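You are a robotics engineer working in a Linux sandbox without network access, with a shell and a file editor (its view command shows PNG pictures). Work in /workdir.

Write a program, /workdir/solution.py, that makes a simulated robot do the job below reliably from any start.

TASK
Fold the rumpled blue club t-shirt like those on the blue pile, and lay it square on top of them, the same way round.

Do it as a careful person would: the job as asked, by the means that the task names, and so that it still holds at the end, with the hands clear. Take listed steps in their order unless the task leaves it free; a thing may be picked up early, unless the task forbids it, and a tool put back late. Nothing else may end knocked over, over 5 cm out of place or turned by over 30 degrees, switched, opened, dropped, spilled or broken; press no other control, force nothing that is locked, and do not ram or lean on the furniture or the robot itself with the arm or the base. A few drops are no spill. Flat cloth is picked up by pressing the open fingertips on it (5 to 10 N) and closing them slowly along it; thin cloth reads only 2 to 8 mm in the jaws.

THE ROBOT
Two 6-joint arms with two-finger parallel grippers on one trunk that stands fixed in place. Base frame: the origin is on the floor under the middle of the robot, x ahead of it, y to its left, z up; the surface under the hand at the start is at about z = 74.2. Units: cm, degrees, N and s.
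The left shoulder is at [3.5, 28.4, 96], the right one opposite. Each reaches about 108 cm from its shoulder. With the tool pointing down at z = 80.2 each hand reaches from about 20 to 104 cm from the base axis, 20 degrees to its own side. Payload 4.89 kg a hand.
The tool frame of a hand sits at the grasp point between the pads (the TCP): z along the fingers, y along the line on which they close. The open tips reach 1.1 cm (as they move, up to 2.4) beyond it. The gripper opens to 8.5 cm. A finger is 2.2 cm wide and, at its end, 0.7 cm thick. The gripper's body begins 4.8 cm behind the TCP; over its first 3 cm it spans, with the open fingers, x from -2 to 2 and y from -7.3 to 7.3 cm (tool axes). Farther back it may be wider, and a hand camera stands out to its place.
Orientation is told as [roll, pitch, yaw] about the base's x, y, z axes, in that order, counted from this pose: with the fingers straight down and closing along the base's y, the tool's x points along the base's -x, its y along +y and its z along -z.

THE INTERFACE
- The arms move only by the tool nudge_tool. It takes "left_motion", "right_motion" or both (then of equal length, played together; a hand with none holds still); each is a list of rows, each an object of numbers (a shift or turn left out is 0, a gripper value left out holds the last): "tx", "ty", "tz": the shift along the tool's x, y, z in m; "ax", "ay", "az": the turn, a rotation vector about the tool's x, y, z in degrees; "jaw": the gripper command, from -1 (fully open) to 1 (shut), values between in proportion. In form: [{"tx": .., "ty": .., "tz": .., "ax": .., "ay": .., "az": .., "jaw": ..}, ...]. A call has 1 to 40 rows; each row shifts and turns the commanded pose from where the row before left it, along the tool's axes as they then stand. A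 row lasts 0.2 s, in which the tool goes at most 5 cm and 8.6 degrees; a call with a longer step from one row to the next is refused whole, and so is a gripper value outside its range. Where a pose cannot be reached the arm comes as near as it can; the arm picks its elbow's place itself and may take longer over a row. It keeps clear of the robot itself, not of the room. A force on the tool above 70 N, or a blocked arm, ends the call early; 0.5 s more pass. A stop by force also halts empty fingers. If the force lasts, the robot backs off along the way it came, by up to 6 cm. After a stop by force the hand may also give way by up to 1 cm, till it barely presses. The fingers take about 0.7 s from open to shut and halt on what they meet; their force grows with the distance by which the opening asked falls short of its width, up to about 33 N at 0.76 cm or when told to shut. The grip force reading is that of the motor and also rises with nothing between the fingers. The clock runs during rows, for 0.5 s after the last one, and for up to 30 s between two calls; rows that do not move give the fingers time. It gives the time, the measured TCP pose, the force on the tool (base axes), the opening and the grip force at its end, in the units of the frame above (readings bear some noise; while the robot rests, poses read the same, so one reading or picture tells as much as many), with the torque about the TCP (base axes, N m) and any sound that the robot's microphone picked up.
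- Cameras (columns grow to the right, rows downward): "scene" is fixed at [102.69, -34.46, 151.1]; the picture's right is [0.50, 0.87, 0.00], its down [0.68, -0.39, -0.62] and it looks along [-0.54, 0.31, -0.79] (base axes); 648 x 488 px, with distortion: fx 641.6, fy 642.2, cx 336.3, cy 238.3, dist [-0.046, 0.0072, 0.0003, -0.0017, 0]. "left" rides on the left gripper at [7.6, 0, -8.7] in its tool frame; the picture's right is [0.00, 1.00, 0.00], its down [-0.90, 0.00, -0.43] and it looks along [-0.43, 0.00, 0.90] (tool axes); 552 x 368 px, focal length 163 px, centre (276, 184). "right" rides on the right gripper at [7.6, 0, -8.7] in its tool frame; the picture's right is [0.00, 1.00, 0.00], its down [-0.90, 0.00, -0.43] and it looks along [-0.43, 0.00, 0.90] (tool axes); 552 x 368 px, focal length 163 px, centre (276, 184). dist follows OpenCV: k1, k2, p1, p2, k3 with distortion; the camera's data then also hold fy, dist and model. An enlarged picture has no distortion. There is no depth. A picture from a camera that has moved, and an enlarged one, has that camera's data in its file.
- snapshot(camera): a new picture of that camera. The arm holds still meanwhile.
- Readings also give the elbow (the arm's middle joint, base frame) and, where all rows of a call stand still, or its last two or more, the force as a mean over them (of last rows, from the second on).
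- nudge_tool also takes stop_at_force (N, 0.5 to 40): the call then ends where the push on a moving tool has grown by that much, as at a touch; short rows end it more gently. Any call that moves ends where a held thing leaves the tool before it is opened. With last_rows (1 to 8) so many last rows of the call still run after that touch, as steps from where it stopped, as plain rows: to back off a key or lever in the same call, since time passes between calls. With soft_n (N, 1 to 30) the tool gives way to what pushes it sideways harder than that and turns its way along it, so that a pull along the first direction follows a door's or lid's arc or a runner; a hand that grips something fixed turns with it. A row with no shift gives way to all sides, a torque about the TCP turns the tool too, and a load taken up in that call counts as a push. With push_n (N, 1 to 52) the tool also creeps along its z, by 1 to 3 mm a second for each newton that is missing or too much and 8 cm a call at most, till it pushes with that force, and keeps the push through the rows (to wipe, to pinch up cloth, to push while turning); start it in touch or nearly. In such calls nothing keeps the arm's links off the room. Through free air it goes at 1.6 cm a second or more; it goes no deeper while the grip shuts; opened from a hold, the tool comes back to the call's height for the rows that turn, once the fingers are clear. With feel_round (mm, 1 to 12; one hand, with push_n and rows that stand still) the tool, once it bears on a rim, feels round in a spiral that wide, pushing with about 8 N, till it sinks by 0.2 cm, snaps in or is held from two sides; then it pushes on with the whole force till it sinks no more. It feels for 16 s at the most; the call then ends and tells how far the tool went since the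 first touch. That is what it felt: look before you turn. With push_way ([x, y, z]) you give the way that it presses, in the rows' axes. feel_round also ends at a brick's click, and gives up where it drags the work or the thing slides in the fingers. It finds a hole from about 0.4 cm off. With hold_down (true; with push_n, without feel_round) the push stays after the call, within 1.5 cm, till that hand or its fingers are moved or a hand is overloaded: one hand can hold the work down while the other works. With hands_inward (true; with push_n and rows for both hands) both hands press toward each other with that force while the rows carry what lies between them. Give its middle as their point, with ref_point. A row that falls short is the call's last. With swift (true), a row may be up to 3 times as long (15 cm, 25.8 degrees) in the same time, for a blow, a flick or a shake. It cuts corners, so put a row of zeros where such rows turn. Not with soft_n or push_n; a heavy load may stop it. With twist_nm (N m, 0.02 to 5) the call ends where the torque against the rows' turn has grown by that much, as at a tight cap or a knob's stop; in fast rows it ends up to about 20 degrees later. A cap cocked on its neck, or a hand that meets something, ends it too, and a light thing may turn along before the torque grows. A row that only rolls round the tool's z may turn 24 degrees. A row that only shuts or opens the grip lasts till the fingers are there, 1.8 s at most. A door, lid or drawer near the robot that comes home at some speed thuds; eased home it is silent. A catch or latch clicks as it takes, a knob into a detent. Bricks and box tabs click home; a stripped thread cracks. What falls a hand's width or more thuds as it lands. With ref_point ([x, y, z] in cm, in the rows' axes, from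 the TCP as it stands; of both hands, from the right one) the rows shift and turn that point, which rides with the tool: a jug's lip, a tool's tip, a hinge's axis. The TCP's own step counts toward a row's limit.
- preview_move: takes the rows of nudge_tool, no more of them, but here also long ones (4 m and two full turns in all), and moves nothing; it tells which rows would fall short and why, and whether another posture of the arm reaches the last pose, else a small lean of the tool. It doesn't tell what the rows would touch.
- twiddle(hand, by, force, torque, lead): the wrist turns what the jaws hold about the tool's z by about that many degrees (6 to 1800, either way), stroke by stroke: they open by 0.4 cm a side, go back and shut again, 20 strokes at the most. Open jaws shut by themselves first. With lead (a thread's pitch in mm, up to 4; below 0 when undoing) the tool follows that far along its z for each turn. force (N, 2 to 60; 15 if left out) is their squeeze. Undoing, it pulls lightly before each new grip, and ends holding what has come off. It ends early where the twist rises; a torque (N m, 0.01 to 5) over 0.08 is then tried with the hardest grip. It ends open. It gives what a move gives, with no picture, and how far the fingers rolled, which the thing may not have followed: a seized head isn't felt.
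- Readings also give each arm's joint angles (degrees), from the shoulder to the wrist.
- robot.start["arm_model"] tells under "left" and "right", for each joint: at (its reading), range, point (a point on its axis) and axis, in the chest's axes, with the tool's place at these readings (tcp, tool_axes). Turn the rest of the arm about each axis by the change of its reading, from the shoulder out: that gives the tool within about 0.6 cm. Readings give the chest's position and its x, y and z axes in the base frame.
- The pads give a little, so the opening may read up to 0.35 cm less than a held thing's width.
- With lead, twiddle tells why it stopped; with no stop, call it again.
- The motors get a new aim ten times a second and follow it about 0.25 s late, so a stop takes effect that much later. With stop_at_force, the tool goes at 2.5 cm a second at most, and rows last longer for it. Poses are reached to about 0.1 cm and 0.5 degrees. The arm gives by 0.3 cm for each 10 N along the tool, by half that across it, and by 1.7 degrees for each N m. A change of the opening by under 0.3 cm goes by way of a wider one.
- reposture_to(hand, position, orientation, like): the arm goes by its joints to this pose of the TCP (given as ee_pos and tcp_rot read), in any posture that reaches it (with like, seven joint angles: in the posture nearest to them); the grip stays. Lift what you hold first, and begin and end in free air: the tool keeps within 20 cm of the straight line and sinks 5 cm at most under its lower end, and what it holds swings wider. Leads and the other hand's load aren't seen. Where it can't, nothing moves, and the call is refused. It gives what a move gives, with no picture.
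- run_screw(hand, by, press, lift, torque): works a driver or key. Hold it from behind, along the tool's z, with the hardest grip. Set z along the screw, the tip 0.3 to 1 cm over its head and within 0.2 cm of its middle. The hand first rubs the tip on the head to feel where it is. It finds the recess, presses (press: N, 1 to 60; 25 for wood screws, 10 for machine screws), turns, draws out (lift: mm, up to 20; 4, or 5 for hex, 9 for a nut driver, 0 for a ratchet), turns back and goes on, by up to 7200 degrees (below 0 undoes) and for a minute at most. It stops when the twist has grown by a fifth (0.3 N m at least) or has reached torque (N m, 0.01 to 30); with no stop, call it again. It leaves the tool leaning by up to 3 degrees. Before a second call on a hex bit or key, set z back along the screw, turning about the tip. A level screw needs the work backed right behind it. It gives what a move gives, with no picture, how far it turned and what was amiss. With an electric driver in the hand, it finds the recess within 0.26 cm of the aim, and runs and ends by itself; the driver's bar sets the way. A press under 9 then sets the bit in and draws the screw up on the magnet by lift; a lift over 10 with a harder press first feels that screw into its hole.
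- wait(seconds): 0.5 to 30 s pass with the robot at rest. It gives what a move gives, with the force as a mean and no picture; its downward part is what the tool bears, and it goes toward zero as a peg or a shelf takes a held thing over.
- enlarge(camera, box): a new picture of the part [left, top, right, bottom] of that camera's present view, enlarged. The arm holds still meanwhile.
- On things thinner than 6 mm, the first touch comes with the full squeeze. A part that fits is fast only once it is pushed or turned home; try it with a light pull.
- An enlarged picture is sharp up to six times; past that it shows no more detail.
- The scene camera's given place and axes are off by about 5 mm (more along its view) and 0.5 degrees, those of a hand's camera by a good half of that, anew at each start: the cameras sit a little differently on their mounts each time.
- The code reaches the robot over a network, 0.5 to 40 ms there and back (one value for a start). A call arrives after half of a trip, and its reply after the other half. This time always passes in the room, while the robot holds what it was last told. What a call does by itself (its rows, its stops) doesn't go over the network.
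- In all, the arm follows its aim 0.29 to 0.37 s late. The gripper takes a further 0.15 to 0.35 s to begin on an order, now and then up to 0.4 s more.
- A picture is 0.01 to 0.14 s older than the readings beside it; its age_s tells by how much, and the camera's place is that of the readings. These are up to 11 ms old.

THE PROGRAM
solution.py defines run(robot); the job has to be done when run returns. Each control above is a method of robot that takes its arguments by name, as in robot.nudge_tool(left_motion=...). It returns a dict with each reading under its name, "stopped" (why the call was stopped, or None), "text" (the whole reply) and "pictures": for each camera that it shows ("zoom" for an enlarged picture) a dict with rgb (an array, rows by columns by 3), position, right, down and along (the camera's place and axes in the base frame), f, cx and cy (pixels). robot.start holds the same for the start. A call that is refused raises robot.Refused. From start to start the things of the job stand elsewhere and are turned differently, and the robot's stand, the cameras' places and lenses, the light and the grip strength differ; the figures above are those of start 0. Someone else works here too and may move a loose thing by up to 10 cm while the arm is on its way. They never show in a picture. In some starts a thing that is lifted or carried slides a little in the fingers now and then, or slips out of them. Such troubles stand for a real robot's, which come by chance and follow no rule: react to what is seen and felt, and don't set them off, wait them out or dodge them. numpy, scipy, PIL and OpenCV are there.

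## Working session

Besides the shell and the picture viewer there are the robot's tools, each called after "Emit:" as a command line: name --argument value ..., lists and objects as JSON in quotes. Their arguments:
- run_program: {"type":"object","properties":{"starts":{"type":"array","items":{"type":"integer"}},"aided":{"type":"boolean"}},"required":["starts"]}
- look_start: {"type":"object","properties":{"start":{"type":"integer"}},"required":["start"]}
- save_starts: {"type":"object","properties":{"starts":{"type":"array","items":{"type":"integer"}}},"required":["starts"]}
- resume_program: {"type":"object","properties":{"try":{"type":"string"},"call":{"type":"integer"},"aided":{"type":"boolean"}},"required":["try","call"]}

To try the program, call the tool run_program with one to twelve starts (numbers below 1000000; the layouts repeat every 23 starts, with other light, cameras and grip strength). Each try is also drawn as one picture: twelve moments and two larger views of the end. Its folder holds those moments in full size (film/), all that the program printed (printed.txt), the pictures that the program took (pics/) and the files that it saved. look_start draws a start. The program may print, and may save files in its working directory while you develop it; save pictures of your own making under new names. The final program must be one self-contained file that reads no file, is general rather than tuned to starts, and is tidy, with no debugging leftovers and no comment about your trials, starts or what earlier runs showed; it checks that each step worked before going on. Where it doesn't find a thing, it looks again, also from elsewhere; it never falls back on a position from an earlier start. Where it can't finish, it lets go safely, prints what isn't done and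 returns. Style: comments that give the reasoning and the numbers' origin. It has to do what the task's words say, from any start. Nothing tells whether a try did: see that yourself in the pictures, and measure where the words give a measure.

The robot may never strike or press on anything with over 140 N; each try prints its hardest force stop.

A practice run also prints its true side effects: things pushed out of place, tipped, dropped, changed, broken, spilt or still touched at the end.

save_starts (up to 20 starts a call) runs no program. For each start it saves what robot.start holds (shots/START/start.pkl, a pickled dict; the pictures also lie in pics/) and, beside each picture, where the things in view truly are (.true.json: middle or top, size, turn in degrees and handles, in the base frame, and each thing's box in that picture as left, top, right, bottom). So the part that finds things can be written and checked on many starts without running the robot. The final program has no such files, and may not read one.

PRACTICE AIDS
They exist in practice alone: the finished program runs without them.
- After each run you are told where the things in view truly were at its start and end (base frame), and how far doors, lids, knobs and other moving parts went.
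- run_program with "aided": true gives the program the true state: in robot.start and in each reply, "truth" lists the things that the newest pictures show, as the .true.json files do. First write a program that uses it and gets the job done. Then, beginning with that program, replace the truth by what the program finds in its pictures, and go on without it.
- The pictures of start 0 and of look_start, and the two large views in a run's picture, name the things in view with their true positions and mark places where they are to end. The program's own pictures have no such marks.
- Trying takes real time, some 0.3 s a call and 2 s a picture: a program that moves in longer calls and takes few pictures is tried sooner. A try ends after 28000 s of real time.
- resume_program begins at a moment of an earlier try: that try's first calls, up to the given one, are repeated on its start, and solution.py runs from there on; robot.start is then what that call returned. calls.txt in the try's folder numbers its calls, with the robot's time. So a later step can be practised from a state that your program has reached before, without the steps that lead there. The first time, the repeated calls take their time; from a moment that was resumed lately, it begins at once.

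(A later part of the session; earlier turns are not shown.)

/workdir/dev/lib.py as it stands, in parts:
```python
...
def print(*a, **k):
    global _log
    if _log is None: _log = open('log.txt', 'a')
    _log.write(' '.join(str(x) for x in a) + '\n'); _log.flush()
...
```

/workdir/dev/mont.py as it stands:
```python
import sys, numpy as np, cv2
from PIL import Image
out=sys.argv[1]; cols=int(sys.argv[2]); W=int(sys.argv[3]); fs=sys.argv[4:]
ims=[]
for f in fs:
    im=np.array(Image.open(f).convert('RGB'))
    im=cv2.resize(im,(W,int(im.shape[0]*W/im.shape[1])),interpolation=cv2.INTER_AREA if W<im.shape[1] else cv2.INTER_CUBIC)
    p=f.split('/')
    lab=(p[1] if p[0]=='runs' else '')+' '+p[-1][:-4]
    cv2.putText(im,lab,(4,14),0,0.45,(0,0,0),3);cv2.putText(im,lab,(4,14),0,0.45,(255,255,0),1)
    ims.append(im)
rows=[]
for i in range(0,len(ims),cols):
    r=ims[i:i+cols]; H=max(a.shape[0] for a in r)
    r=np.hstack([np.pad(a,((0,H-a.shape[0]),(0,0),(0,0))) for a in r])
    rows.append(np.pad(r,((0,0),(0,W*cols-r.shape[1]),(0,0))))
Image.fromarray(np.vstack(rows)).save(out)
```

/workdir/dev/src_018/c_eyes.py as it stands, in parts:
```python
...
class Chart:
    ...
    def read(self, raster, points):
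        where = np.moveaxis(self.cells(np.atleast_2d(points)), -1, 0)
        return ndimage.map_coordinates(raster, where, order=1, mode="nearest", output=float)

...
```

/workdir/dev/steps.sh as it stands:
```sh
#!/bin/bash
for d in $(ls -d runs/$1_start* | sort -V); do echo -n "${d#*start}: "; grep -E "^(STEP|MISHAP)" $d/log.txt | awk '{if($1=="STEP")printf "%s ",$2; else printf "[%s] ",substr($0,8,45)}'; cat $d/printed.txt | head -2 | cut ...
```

```bash
cd /workdir && python3 - <<'E'
import glob,re,numpy as np
for d in sorted(glob.glob('runs/01[68]_start*')):
    L=open(d+'/log.txt').read().splitlines()
    for i,l in enumerate(L):
        if l.startswith('STEP stack'):
            a,b=[np.array(eval(x)) for x in re.findall(r'\[.*?\]',l)]; v=a[:2]-b[:2]; ang=np.degrees(np.arctan2(v[1],v[0]))
            ask=[round((g[3]-ang+90)%180-90) for g in (a,b)]
            w=[x for x in L[i+3].split() if x.startswith('w')]
            print(d[5:],'span',np.linalg.norm(v).round(1),'askew',ask,'lean',[round(np.hypot(*g[4:])) for g in (a,b)],w,[x.split()[-1] for x in L[i-3:i] if 'option stack' in x])
E
```

```text
016_start102 span 8.4 askew [0, 0] lean [15, 15] ['w0.72', 'w0.8'] ['2.8']
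016_start47 span 9.4 askew [32, 2] lean [25, 10] ['w0.67', 'w0.59'] ['6.5', '5.7']
016_start48 span 9.3 askew [-41, 19] lean [20, 30] ['w0.62', 'w0.49'] ['13.2', '10.9', '10.7']
016_start49 span 8.7 askew [32, 2] lean [25, 10] ['w0.73', 'w0.6'] ['7.0', '6.0', '5.7']
016_start51 span 9.2 askew [32, 2] lean [30, 5] ['w0.71', 'w0.71'] ['7.3', '7.4', '6.1']
016_start58 span 9.1 askew [0, -15] lean [30, 5] ['w0.63', 'w0.63'] ['5.1']
018_start122 span 9.5 askew [-15, 0] lean [5, 20] ['w0.61', 'w0.78'] ['5.0']
018_start29 span 9.2 askew [-32, -2] lean [40, 15] ['w0.53', 'w0.58'] ['12.4', '12.5', '9.6']
018_start31 span 8.4 askew [0, 0] lean [15, 15] ['w0.74', 'w0.6'] ['2.8']
018_start38 span 8.5 askew [32, 2] lean [20, 15] ['w0.51', 'w0.7'] ['6.9', '6.0']
018_start42 span 9.0 askew [0, 0] lean [15, 15] ['w0.47', 'w0.54'] ['2.5']
018_start43 span 9.1 askew [17, 2] lean [30, 5] ['w0.65', 'w0.83'] ['5.1']
018_start44 span 9.4 askew [0, 0] lean [15, 15] ['w0.56', 'w0.8'] ['2.4']
018_start45 span 12.5 askew [-26, 64] lean [25, 25] ['w0.69', 'w0.6'] ['20.0', '18.9', '19.7']
018_start57 span 9.2 askew [0, 0] lean [15, 15] ['w0.73', 'w0.77'] ['2.2']
018_start85 span 9.9 askew [0, 0] lean [0, 20] ['w0.71', 'w0.74'] ['2.9']
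018_start87 span 9.3 askew [0, 0] lean [0, 20] ['w0.54', 'w0.63'] ['3.4']
```

Emit:
run_program --starts '[71,73,52,68,69,70,72,74,101,105,83,63]' --aided true

```text
start 71: the program ran to its end; ended at 559 s after 197 calls; force stops 0; side effects: none; picture: runs/020_start71/film.png
truly, at the start (base frame, cm): blue club t-shirt middle [82.6, -22.2, 76.2]; folded blue t-shirt middle [55.0, -26.2, 77.1], turned -89.0 degrees; folded blue t-shirt middle [56.0, -25.8, 75.0], turned -91.0 degrees
truly, at the end (base frame, cm): blue club t-shirt middle [61.4, -55.9, 74.7]
The shirt is not folded and stacked: the shirt would not lie as it should

start 73: the program ran to its end; ended at 521 s after 176 calls; force stops 0; side effects: none; picture: runs/020_start73/film.png
truly, at the start (base frame, cm): blue club t-shirt middle [77.9, -35.0, 76.2]; folded blue t-shirt middle [50.0, -31.2, 77.1], turned -89.0 degrees; folded blue t-shirt middle [51.0, -30.8, 75.0], turned -91.0 degrees
truly, at the end (base frame, cm): blue club t-shirt middle [46.9, -65.0, 74.5]; folded blue t-shirt middle [50.0, -31.1, 77.1], turned -90.0 degrees
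The shirt is not folded and stacked: the shirt would not lie as it should

start 52: the program ran to its end; ended at 442 s after 150 calls; force stops 0; side effects: none; picture: runs/020_start52/film.png
truly, at the start (base frame, cm): blue club t-shirt middle [81.2, -30.8, 76.2]; folded blue t-shirt middle [50.0, -26.2, 77.1], turned -89.0 degrees; folded blue t-shirt middle [51.0, -25.8, 75.0], turned -91.0 degrees
truly, at the end (base frame, cm): blue club t-shirt middle [49.1, -26.1, 79.5]; brown mailer right front ear middle [23.2, 74.4, 74.1], turned to -0.0 degrees (shut 90.0, open 0.0)
truly, parts that move: brown mailer right front ear turns from 90 (shut) to 0 (open) degrees: -0 at the start, -0 to -0 on the way, -0 at the end

start 68: the program ran to its end; ended at 335 s after 116 calls; force stops 0; side effects: none; picture: runs/020_start68/film.png
truly, at the start (base frame, cm): blue club t-shirt middle [78.6, -36.7, 76.2]; folded blue t-shirt middle [50.0, -31.2, 77.1], turned -89.0 degrees; folded blue t-shirt middle [51.0, -30.8, 75.0], turned -91.0 degrees
truly, at the end (base frame, cm): blue club t-shirt middle [48.3, -30.5, 79.4]; folded blue t-shirt middle [50.3, -30.4, 77.1], turned -92.0 degrees

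start 69: the program ran to its end; ended at 523 s after 178 calls; force stops 0; side effects: none; picture: runs/020_start69/film.png
truly, at the start (base frame, cm): blue club t-shirt middle [78.2, -9.6, 76.2]; yellow polishing cloth middle [89.4, -48.6, 75.7]; folded blue t-shirt middle [50.0, -11.2, 77.1], turned -89.0 degrees; folded blue t-shirt middle [51.0, -10.8, 75.0], turned -91.0 degrees
truly, at the end (base frame, cm): blue club t-shirt middle [49.7, -10.8, 79.5]

start 70: the program ran to its end; ended at 264 s after 95 calls; force stops 0; side effects: none; picture: runs/020_start70/film.png
truly, at the start (base frame, cm): blue club t-shirt middle [70.5, 15.1, 76.2]; folded blue t-shirt middle [50.4, -0.9, 77.1], turned -44.0 degrees; folded blue t-shirt middle [50.8, 0.1, 75.0], turned -46.0 degrees; door lever middle [78.5, 73.1, 102.1], turned to -0.0 degrees (shut 0.0, open 40.0)
truly, at the end (base frame, cm): blue club t-shirt middle [49.0, -1.3, 79.6]; door middle [58.1, 93.5, 99.9], turned to 0.0 degrees (shut 0.0, open 100.0); door lever middle [78.5, 73.1, 102.1], turned to -0.0 degrees (shut 0.0, open 40.0)
truly, parts that move: door lever turns from 0 (shut) to 40 (open) degrees: -0 at the start, -0 to -0 on the way, -0 at the end; door turns from 0 (shut) to 100 (open) degrees: 0 at the start, 0 to 0 on the way, 0 at the end

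start 72: the program ran to its end; ended at 297 s after 106 calls; force stops 0; side effects: none; picture: runs/020_start72/film.png
truly, at the start (base frame, cm): blue club t-shirt middle [79.1, 20.0, 76.2]; folded blue t-shirt middle [53.9, 2.6, 77.1], turned -44.0 degrees; folded blue t-shirt middle [54.3, 3.6, 75.0], turned -46.0 degrees; door lever middle [82.1, 76.6, 102.1], turned to -0.0 degrees (shut 0.0, open 40.0)
truly, at the end (base frame, cm): blue club t-shirt middle [53.0, 2.4, 79.8]
truly, parts that move: door lever turns from 0 (shut) to 40 (open) degrees: -0 at the start, -0 to -0 on the way, -0 at the end

start 74: the program ran to its end; ended at 355 s after 132 calls; force stops 0; side effects: none; picture: runs/020_start74/film.png
truly, at the start (base frame, cm): blue club t-shirt middle [77.8, 27.5, 76.2]; folded blue t-shirt middle [57.5, 6.2, 77.1], turned -44.0 degrees; folded blue t-shirt middle [57.9, 7.2, 75.0], turned -46.0 degrees; door lever middle [85.6, 80.1, 102.1], turned to -0.0 degrees (shut 0.0, open 40.0)
truly, at the end (base frame, cm): blue club t-shirt middle [57.1, 5.6, 79.6]
truly, parts that move: door lever turns from 0 (shut) to 40 (open) degrees: -0 at the start, -0 to -0 on the way, -0 at the end

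start 101: the program ran to its end; ended at 269 s after 97 calls; force stops 0; side effects: none; picture: runs/020_start101/film.png
truly, at the start (base frame, cm): blue club t-shirt middle [83.9, 27.3, 76.2]; folded blue t-shirt middle [61.0, 9.7, 77.1], turned -44.0 degrees; folded blue t-shirt middle [61.4, 10.7, 75.0], turned -46.0 degrees
truly, at the end (base frame, cm): blue club t-shirt middle [59.9, 9.5, 79.6]

start 105: the program ran to its end; ended at 260 s after 93 calls; force stops 0; side effects: none; picture: runs/020_start105/film.png
truly, at the start (base frame, cm): blue club t-shirt middle [76.8, 14.0, 76.2]; folded blue t-shirt middle [50.0, 18.7, 77.1], turned -89.0 degrees; folded blue t-shirt middle [51.0, 19.1, 75.0], turned -91.0 degrees
truly, at the end (base frame, cm): blue club t-shirt middle [49.0, 17.7, 79.4]

start 83: the program ran to its end; ended at 259 s after 94 calls; force stops 0; side effects: none; picture: runs/020_start83/film.png
truly, at the start (base frame, cm): blue club t-shirt middle [75.4, 31.8, 76.2]; folded blue t-shirt middle [53.9, 9.7, 77.1], turned -44.0 degrees; folded blue t-shirt middle [54.3, 10.7, 75.0], turned -46.0 degrees
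truly, at the end (base frame, cm): blue club t-shirt middle [53.4, 8.7, 79.6]
truly, parts that move: door lever turns from 0 (shut) to 40 (open) degrees: -0 at the start, -0 to -0 on the way, -0 at the end

start 63: the program ran to its end; ended at 237 s after 82 calls; force stops 0; side effects: none; picture: runs/020_start63/film.png
truly, at the start (base frame, cm): blue club t-shirt middle [84.1, 31.4, 76.2]; folded blue t-shirt middle [61.0, 9.7, 77.1], turned -44.0 degrees; folded blue t-shirt middle [61.4, 10.7, 75.0], turned -46.0 degrees; door lever middle [89.1, 83.7, 102.1], turned to -0.0 degrees (shut 0.0, open 40.0)
truly, at the end (base frame, cm): blue club t-shirt middle [59.2, 10.0, 79.6]
truly, parts that move: door lever turns from 0 (shut) to 40 (open) degrees: -0 at the start, -0 to -0 on the way, -0 at the end
```

```bash
cd /workdir; cp -r src dev/src_020; bash dev/steps.sh 020; grep -H SQUARE runs/020*/log.txt | sed 's/runs.//;s/.log.txt//'; cat > dev/grips.py <<'E'
import glob,re,sys,numpy as np
for d in sorted(glob.glob(f'runs/{sys.argv[1]}_start*')):
    L=open(d+'/log.txt').read().splitlines()
    for i,l in enumerate(L):
        if l.startswith('STEP stack'):
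            a,b=[np.array(eval(x)) for x in re.findall(r'\[.*?\]',l)]; v=a[:2]-b[:2]; ang=np.degrees(np.arctan2(v[1],v[0]))
            ask=[round((g[3]-ang+90)%180-90) for g in (a,b)]
            w=[x for x in L[i+3].split() if x.startswith('w')]
            print(d[5:],'span',np.linalg.norm(v).round(1),'askew',ask,'lean',[round(np.hypot(*g[4:])) for g in (a,b)],w,[x.split()[-1] for x in L[i-4:i] if 'option stack' in x])
E
python3 dev/grips.py 020; python3 dev/final.py 020 52 68 70 72 74 69 101 105 83 63 71 73
```

```text
52: corner flank crease flank crease corner ends flank crease tuck draw stack 
63: corner ends flank crease tuck stack 
68: corner ends [nothing in the left hand] ends flank crease crease tuck draw stack 
69: corner ends flank flank crease flank corner ends corner ends flank crease tuck stack 
70: corner ends flank flank crease tuck stack 
71: corner ends corner ends flank corner ends flank crease tuck draw stack unstack corner ends corner ends The shirt is not folded and stacked: the shirt would not lie as it should 
72: corner ends corner ends flank crease tuck stack 
73: corner flank flank corner ends corner ends corner ends flank corner ends flank crease The shirt is not folded and stacked: the shirt would not lie as it should 
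74: corner ends corner ends flank flank crease crease tuck stack 
83: corner ends flank flank crease tuck stack 
101: corner ends flank flank crease tuck stack 
105: corner ends flank flank crease tuck stack 
020_start101:SQUARE turn 1.6 shift 0.2 print 1.3 off 0.6 overhang 0.1 area 407.3
020_start105:SQUARE turn 3.5 shift 1.2 print 1.9 off 0.3 overhang 0.0 area 406.2
020_start52:SQUARE turn 0.4 shift 0.9 print 1.1 off 0.5 overhang 0.2 area 421.1
020_start63:SQUARE turn 4.1 shift 0.8 print 1.2 off 0.6 overhang 0.0 area 384.0
020_start68:SQUARE turn 0.9 shift 0.8 print 0.8 off 0.6 overhang 0.0 area 449.8
020_start69:SQUARE turn 1.7 shift 0.2 print 0.3 off 0.8 overhang 0.0 area 380.4
020_start70:SQUARE turn 7.2 shift 0.7 print 0.8 off 0.6 overhang 3.4 area 418.0
020_start71:SQUARE turn 0.6 shift 0.9 print 4.8 off 0.3 overhang 0.0 area 440.8
020_start72:SQUARE turn 0.3 shift 0.3 print 1.2 off 0.9 overhang 0.0 area 387.9
020_start74:SQUARE turn 3.1 shift 0.3 print 0.7 off 0.5 overhang 0.0 area 420.0
020_start83:SQUARE turn 2.7 shift 0.7 print 1.7 off 0.6 overhang 0.0 area 397.8
020_start101 span 6.7 askew [33, 3] lean [40, 5] ['w0.75', 'w0.59'] ['10.4', '9.4', '8.7', '8.4']
020_start105 span 6.0 askew [0, 0] lean [20, 20] ['w0.6', 'w0.57'] ['5.0', '3.7', '2.9', '2.0']
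020_start52 span 9.7 askew [-43, 2] lean [15, 25] ['w0.61', 'w0.61'] ['10.9', '9.4', '8.7', '6.8']
020_start63 span 8.2 askew [-19, 41] lean [40, 15] ['w0.78', 'w0.43'] ['14.7', '13.9', '13.1', '12.7']
020_start68 span 9.0 askew [79, 4] lean [20, 15] ['w0.65', 'w0.64'] ['15.8', '15.0', '13.7', '11.6']
020_start69 span 7.0 askew [0, 0] lean [30, 5] ['w0.77', 'w0.69'] ['4.9', '4.1', '3.6', '2.7']
020_start70 span 8.4 askew [17, 2] lean [35, 5] ['w0.59', 'w0.76'] ['6.2', '5.9', '5.3', '5.1']
020_start71 span 8.5 askew [-64, -4] lean [40, 25] ['w0.64', 'w0.75'] ['18.2', '17.6', '16.7', '12.7']
020_start72 span 8.3 askew [0, 0] lean [15, 15] ['w0.74', 'w0.65'] ['2.9', '2.2', '1.7', '1.3']
020_start74 span 8.4 askew [0, 0] lean [15, 15] ['w0.7', 'w0.83'] ['3.0', '2.3', '1.8', '1.4']
020_start83 span 7.1 askew [16, 1] lean [15, 20] ['w0.61', 'w0.71'] ['5.2', '4.3', '3.6', '2.9']
52 x -11.7 11.3 y -11.4 10.5 widths [16.9 19.3 20.5 21.9] strip collar,hem [18.7 18.2] print [ 0.4 -1.1] 95
68 x -13.3 11.0 y -11.2 10.6 widths [18.9 20.8 21.4 21.2] strip collar,hem [18. 18.] print [ 0.1 -0.7] 96
70 x -12.4 12.1 y -9.5 12.0 widths [17.4 19.5 21.4 21.3] strip collar,hem [18.1 17.3] print [0.5 0.6] 84
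72 x -11.6 10.2 y -10.2 10.7 widths [16.6 18.3 19.9 20.9] strip collar,hem [18.  17.6] print [ 0.7 -1. ] 89
74 x -11.5 11.3 y -11.2 10.8 widths [17.8 19.1 21.5 21.3] strip collar,hem [17.9 17.8] print [0.6 0.3] 91
69 x -10.9 10.1 y -9.7 10.8 widths [17.4 18.1 19.6 20.4] strip collar,hem [17.8 17.6] print [0.2 0.1] 89
101 x -11.5 11.3 y -10.2 11.4 widths [17.4 18.6 20.9 19.8] strip collar,hem [17.3 17.3] print [ 1.  -0.8] 90
105 x -12.1 11.4 y -11.4 9.2 widths [17.3 18.4 19.4 20.5] strip collar,hem [16.6 17.5] print [ 1.1 -1.6] 96
83 x -11.7 10.8 y -11.2 9.7 widths [17.3 18.9 20.1 20.8] strip collar,hem [18.2 17.9] print [-0.6 -1.5] 92
63 x -11.7 10.5 y -9.5 11.0 widths [17.9 18.9 19.6 19.6] strip collar,hem [18.1 18.6] print [0.5 1. ] 96
71 x -10.8 12.2 y -11.0 10.4 widths [17.1 19.5 20.6 21.4] strip collar,hem [19.2 19.2] print [ 4.8 -0. ] 95
```

View /workdir/dev/m.png

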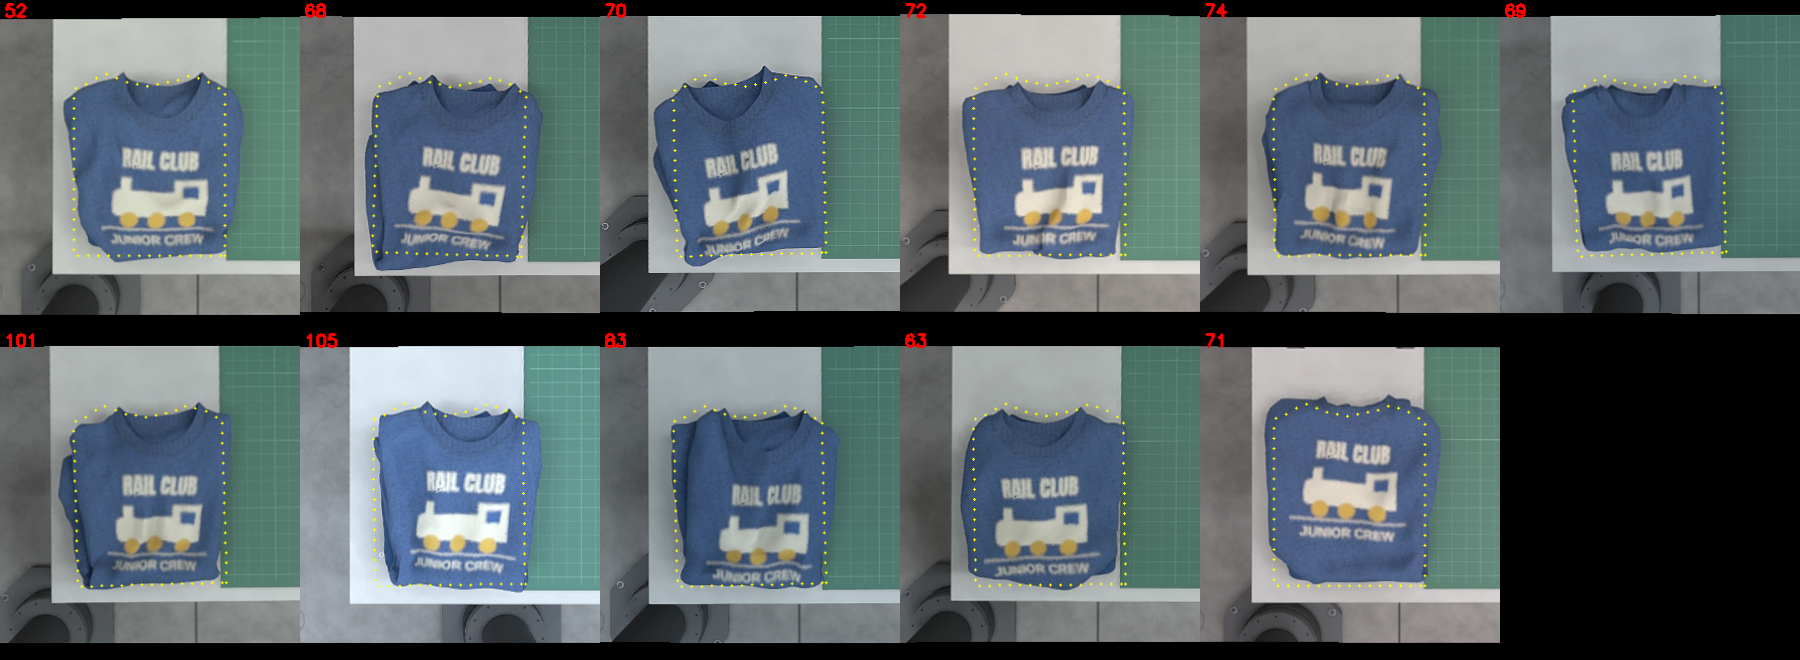

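```bash
cd /workdir && python3 dev/all.py 020 205 9 71 73 52 69
```

```text
(no output)
```

View /workdir/dev/m.png

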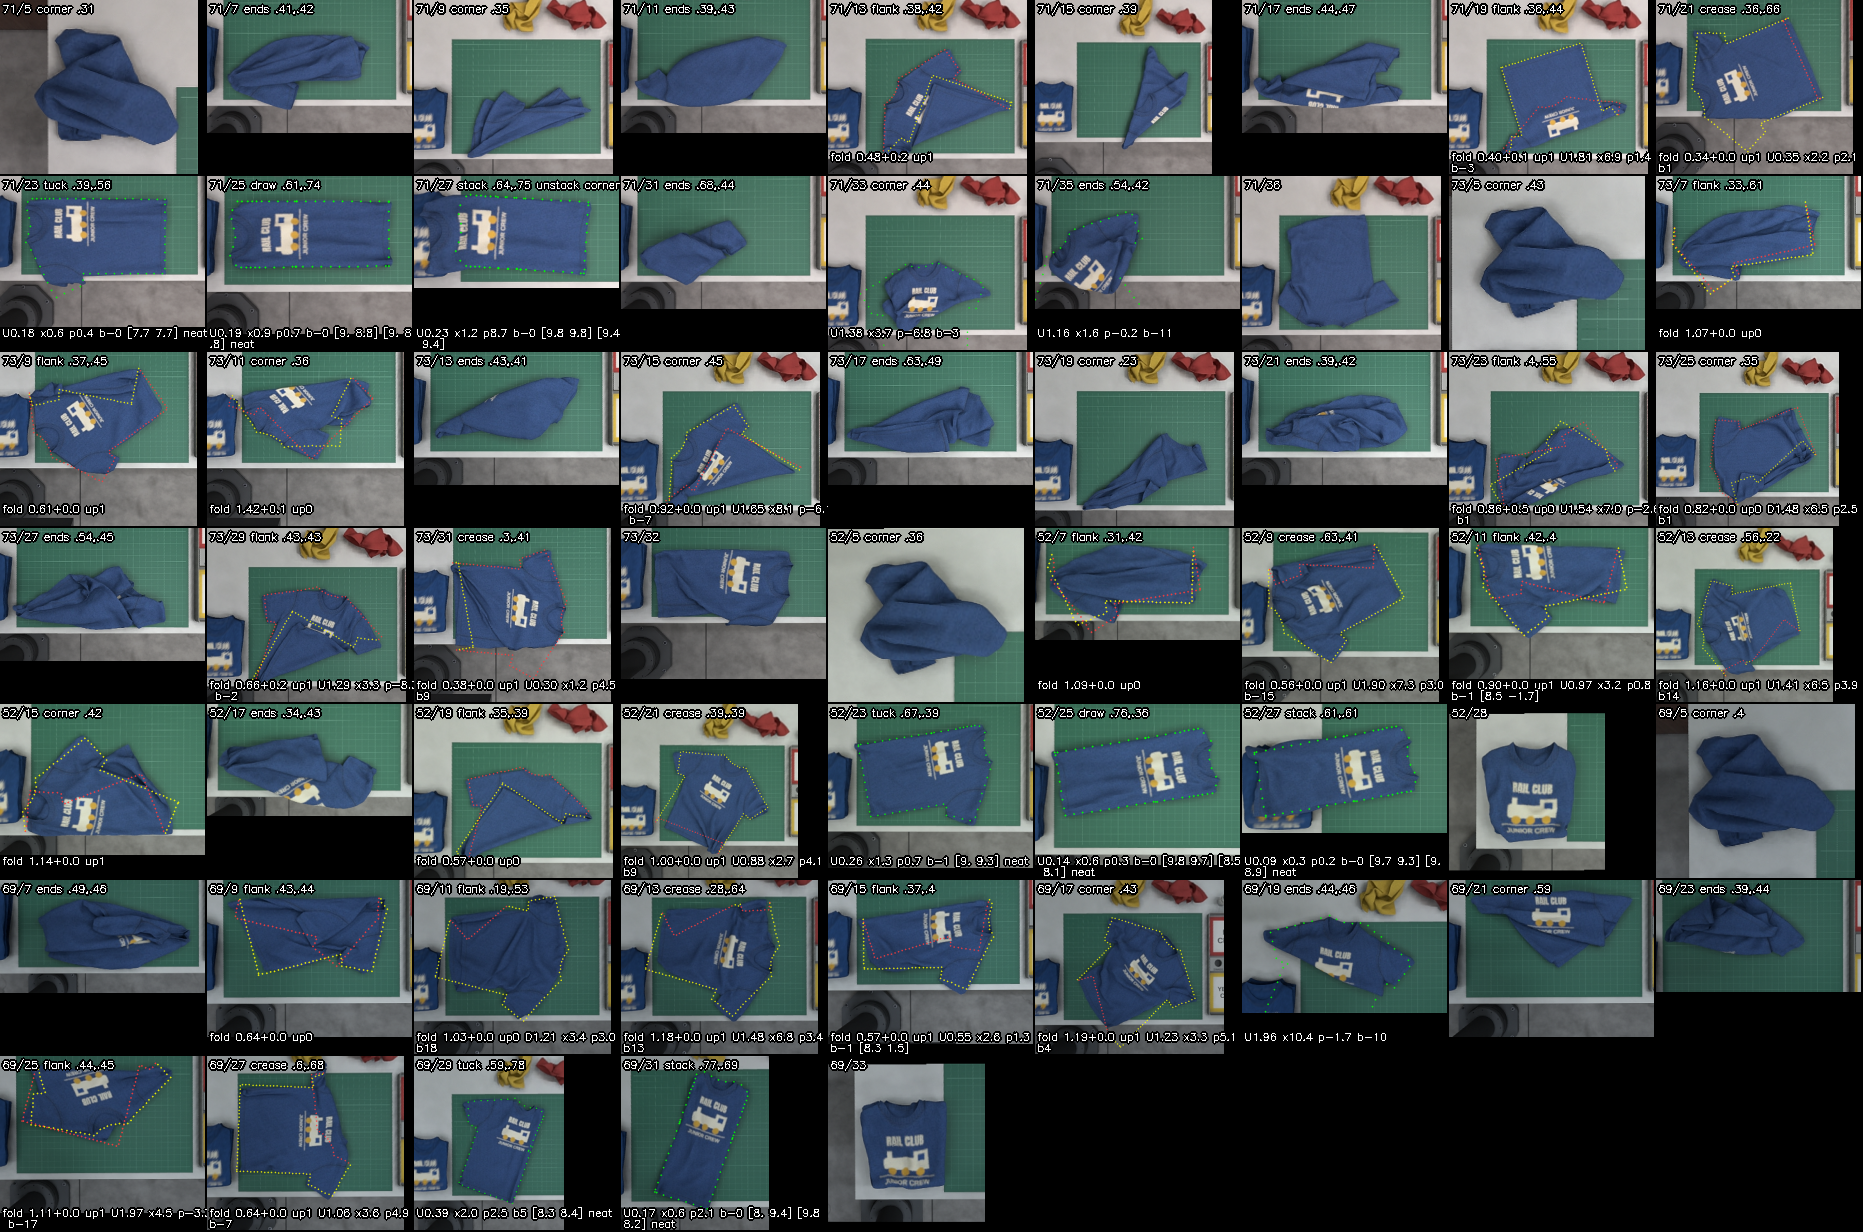

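```bash
cd /workdir && python3 dev/mont.py dev/m.png 4 460 runs/020_start71/s25.png runs/020_start71/s27.png runs/020_start68/s2[0-9].png runs/020_start52/s25.png runs/020_start52/s27.png runs/016_start48/s17.png runs/018_start29/s14.png; grep -A12 "STEP tuck" runs/020_start71/log.txt | tail -4 | cut -c1-200;  grep -B3 -A12 "STEP draw" runs/020_start71/log.txt | cut -c1-250; grep -h halving runs/0{16,18,20}_start{48,29,45,52,68,71}/log.txt 2>/dev/null
```

```text
pile [13.2, 10.3] 1.0 0.3
   [ 360.5 real  2213] n=8    | l [-3.4, 92.5, 107.9, 0.1, 0.2, 0.2] err 0.1 F [0.4, 0.2, 1.1] w3.53 g0.1 | r [14.7, -23.3, 106.2, 0.4, -4.0, 0.1] err 0.1 F [-0.7, -0.1, 0.0] w3.53 g0.1
view 25 eye [7.8, -23.4, 117.7]
STATE 25 A772 P102 U0.19 x0.9 p0.7 b-0 [9.  8.8] [9.  8.8] neat
pile [13.2, 10.7] -0.0 0.5
  halving [62.9] (np.int64(8), -1) [21.5]
  option draw [[19.7, -5.7], [7.3, -5.8]] 8 5.1
STEP draw left [19.8, -6.4, 74.7, 105.1, 6.5, -24.1] right [7.8, -5.8, 74.5, 0.1, 15.0, 0.0]
   [ 368.3 real  2218] n=24    | l [20.0, -6.3, 84.5, 105.3, 1.2, -29.4] err 0.2 F [0.1, -0.1, 0.5] w5.04 g0.0 | r [7.8, -5.7, 84.4, 0.0, 15.1, 0.5] err 0.1 F [0.2, -0.3, -0.3] w5.05 g0.1
   [ 369.8 real  2223] n=4    | l [20.0, -6.3, 75.1, 105.2, 6.6, -24.4] err 0.2 F [-0.9, 0.0, -0.1] w5.04 g0.0 | r [7.9, -5.8, 75.0, 0.1, 15.1, 0.0] err 0.2 F [-0.2, 0.5, 0.5] w5.05 g0.0
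   [ 378.6 real  2295] n=7 {'push_n': 8.0}   | l [19.7, -7.0, 74.8, 104.8, 6.5, -24.7] err 0.8 F [-5.3, -1.2, 9.0] w0.61 g26.1 | r [8.2, -5.9, 74.7, 0.1, 15.1, -0.5] err 0.5 F [1.7, -2.5, 9.3] w0.74 g8.3
   [ 380.4 real  2311] n=3    | l [19.9, -6.3, 76.0, 105.2, 6.3, -23.9] err 0.6 F [-3.9, 0.6, 0.0] w0.55 g26.1 | r [7.8, -5.7, 76.2, 0.0, 14.9, 0.5] err 0.3 F [3.7, 0.2, 0.1] w0.33 g34.4
   [ 382.2 real  2325] n=6    | l [19.5, 2.0, 79.2, 105.4, -3.5, -19.4] err 0.5 F [-4.2, -0.1, -0.3] w0.55 g25.9 | r [7.4, 2.6, 79.5, 0.1, 20.0, 0.3] err 0.2 F [3.8, -0.4, 0.8] w0.33 g34.6
   [ 384.4 real  2338] n=5    | l [19.5, 3.5, 87.0, 105.5, -3.2, -19.2] err 0.7 F [-0.1, 0.3, -1.6] w3.49 g0.1 | r [7.3, 4.2, 87.4, 0.1, 19.7, 0.4] err 0.4 F [0.7, -0.3, -0.3] w3.56 g0.0
   [ 389.2 real  2340] n=20    | l [-3.5, 92.6, 107.7, -0.0, -0.0, -0.2] err 0.4 F [0.1, -0.4, 0.7] w3.49 g0.0 | r [20.3, -15.3, 93.4, -0.2, -3.9, -0.1] err 0.2 F [-0.7, -0.2, -0.1] w3.56 g0.1
view 27 eye [13.4, -15.3, 104.9]
STATE 27 A674 P103 U0.23 x1.2 p8.7 b-0 [9.8 9.8] [9.4 9.4]
  option stack [[8.1, -17.1], [17.5, -17.6]] 18.2
  option stack [[7.6, -17.0], [18.0, -17.7]] 17.6
  option stack [[7.1, -17.0], [18.5, -17.7]] 16.7
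  halving [105.3] (np.int64(-14), 1) [12.9]
  halving [32.3] (np.int64(8), -1) [21.8]
  halving [125.2] (np.int64(-17), 1) [14.3]
  halving [110.3] (np.int64(-17), 1) [13.6]
  halving [146.4] (np.int64(-17), 1) [15.2]
  halving [62.9] (np.int64(8), -1) [21.5]
```

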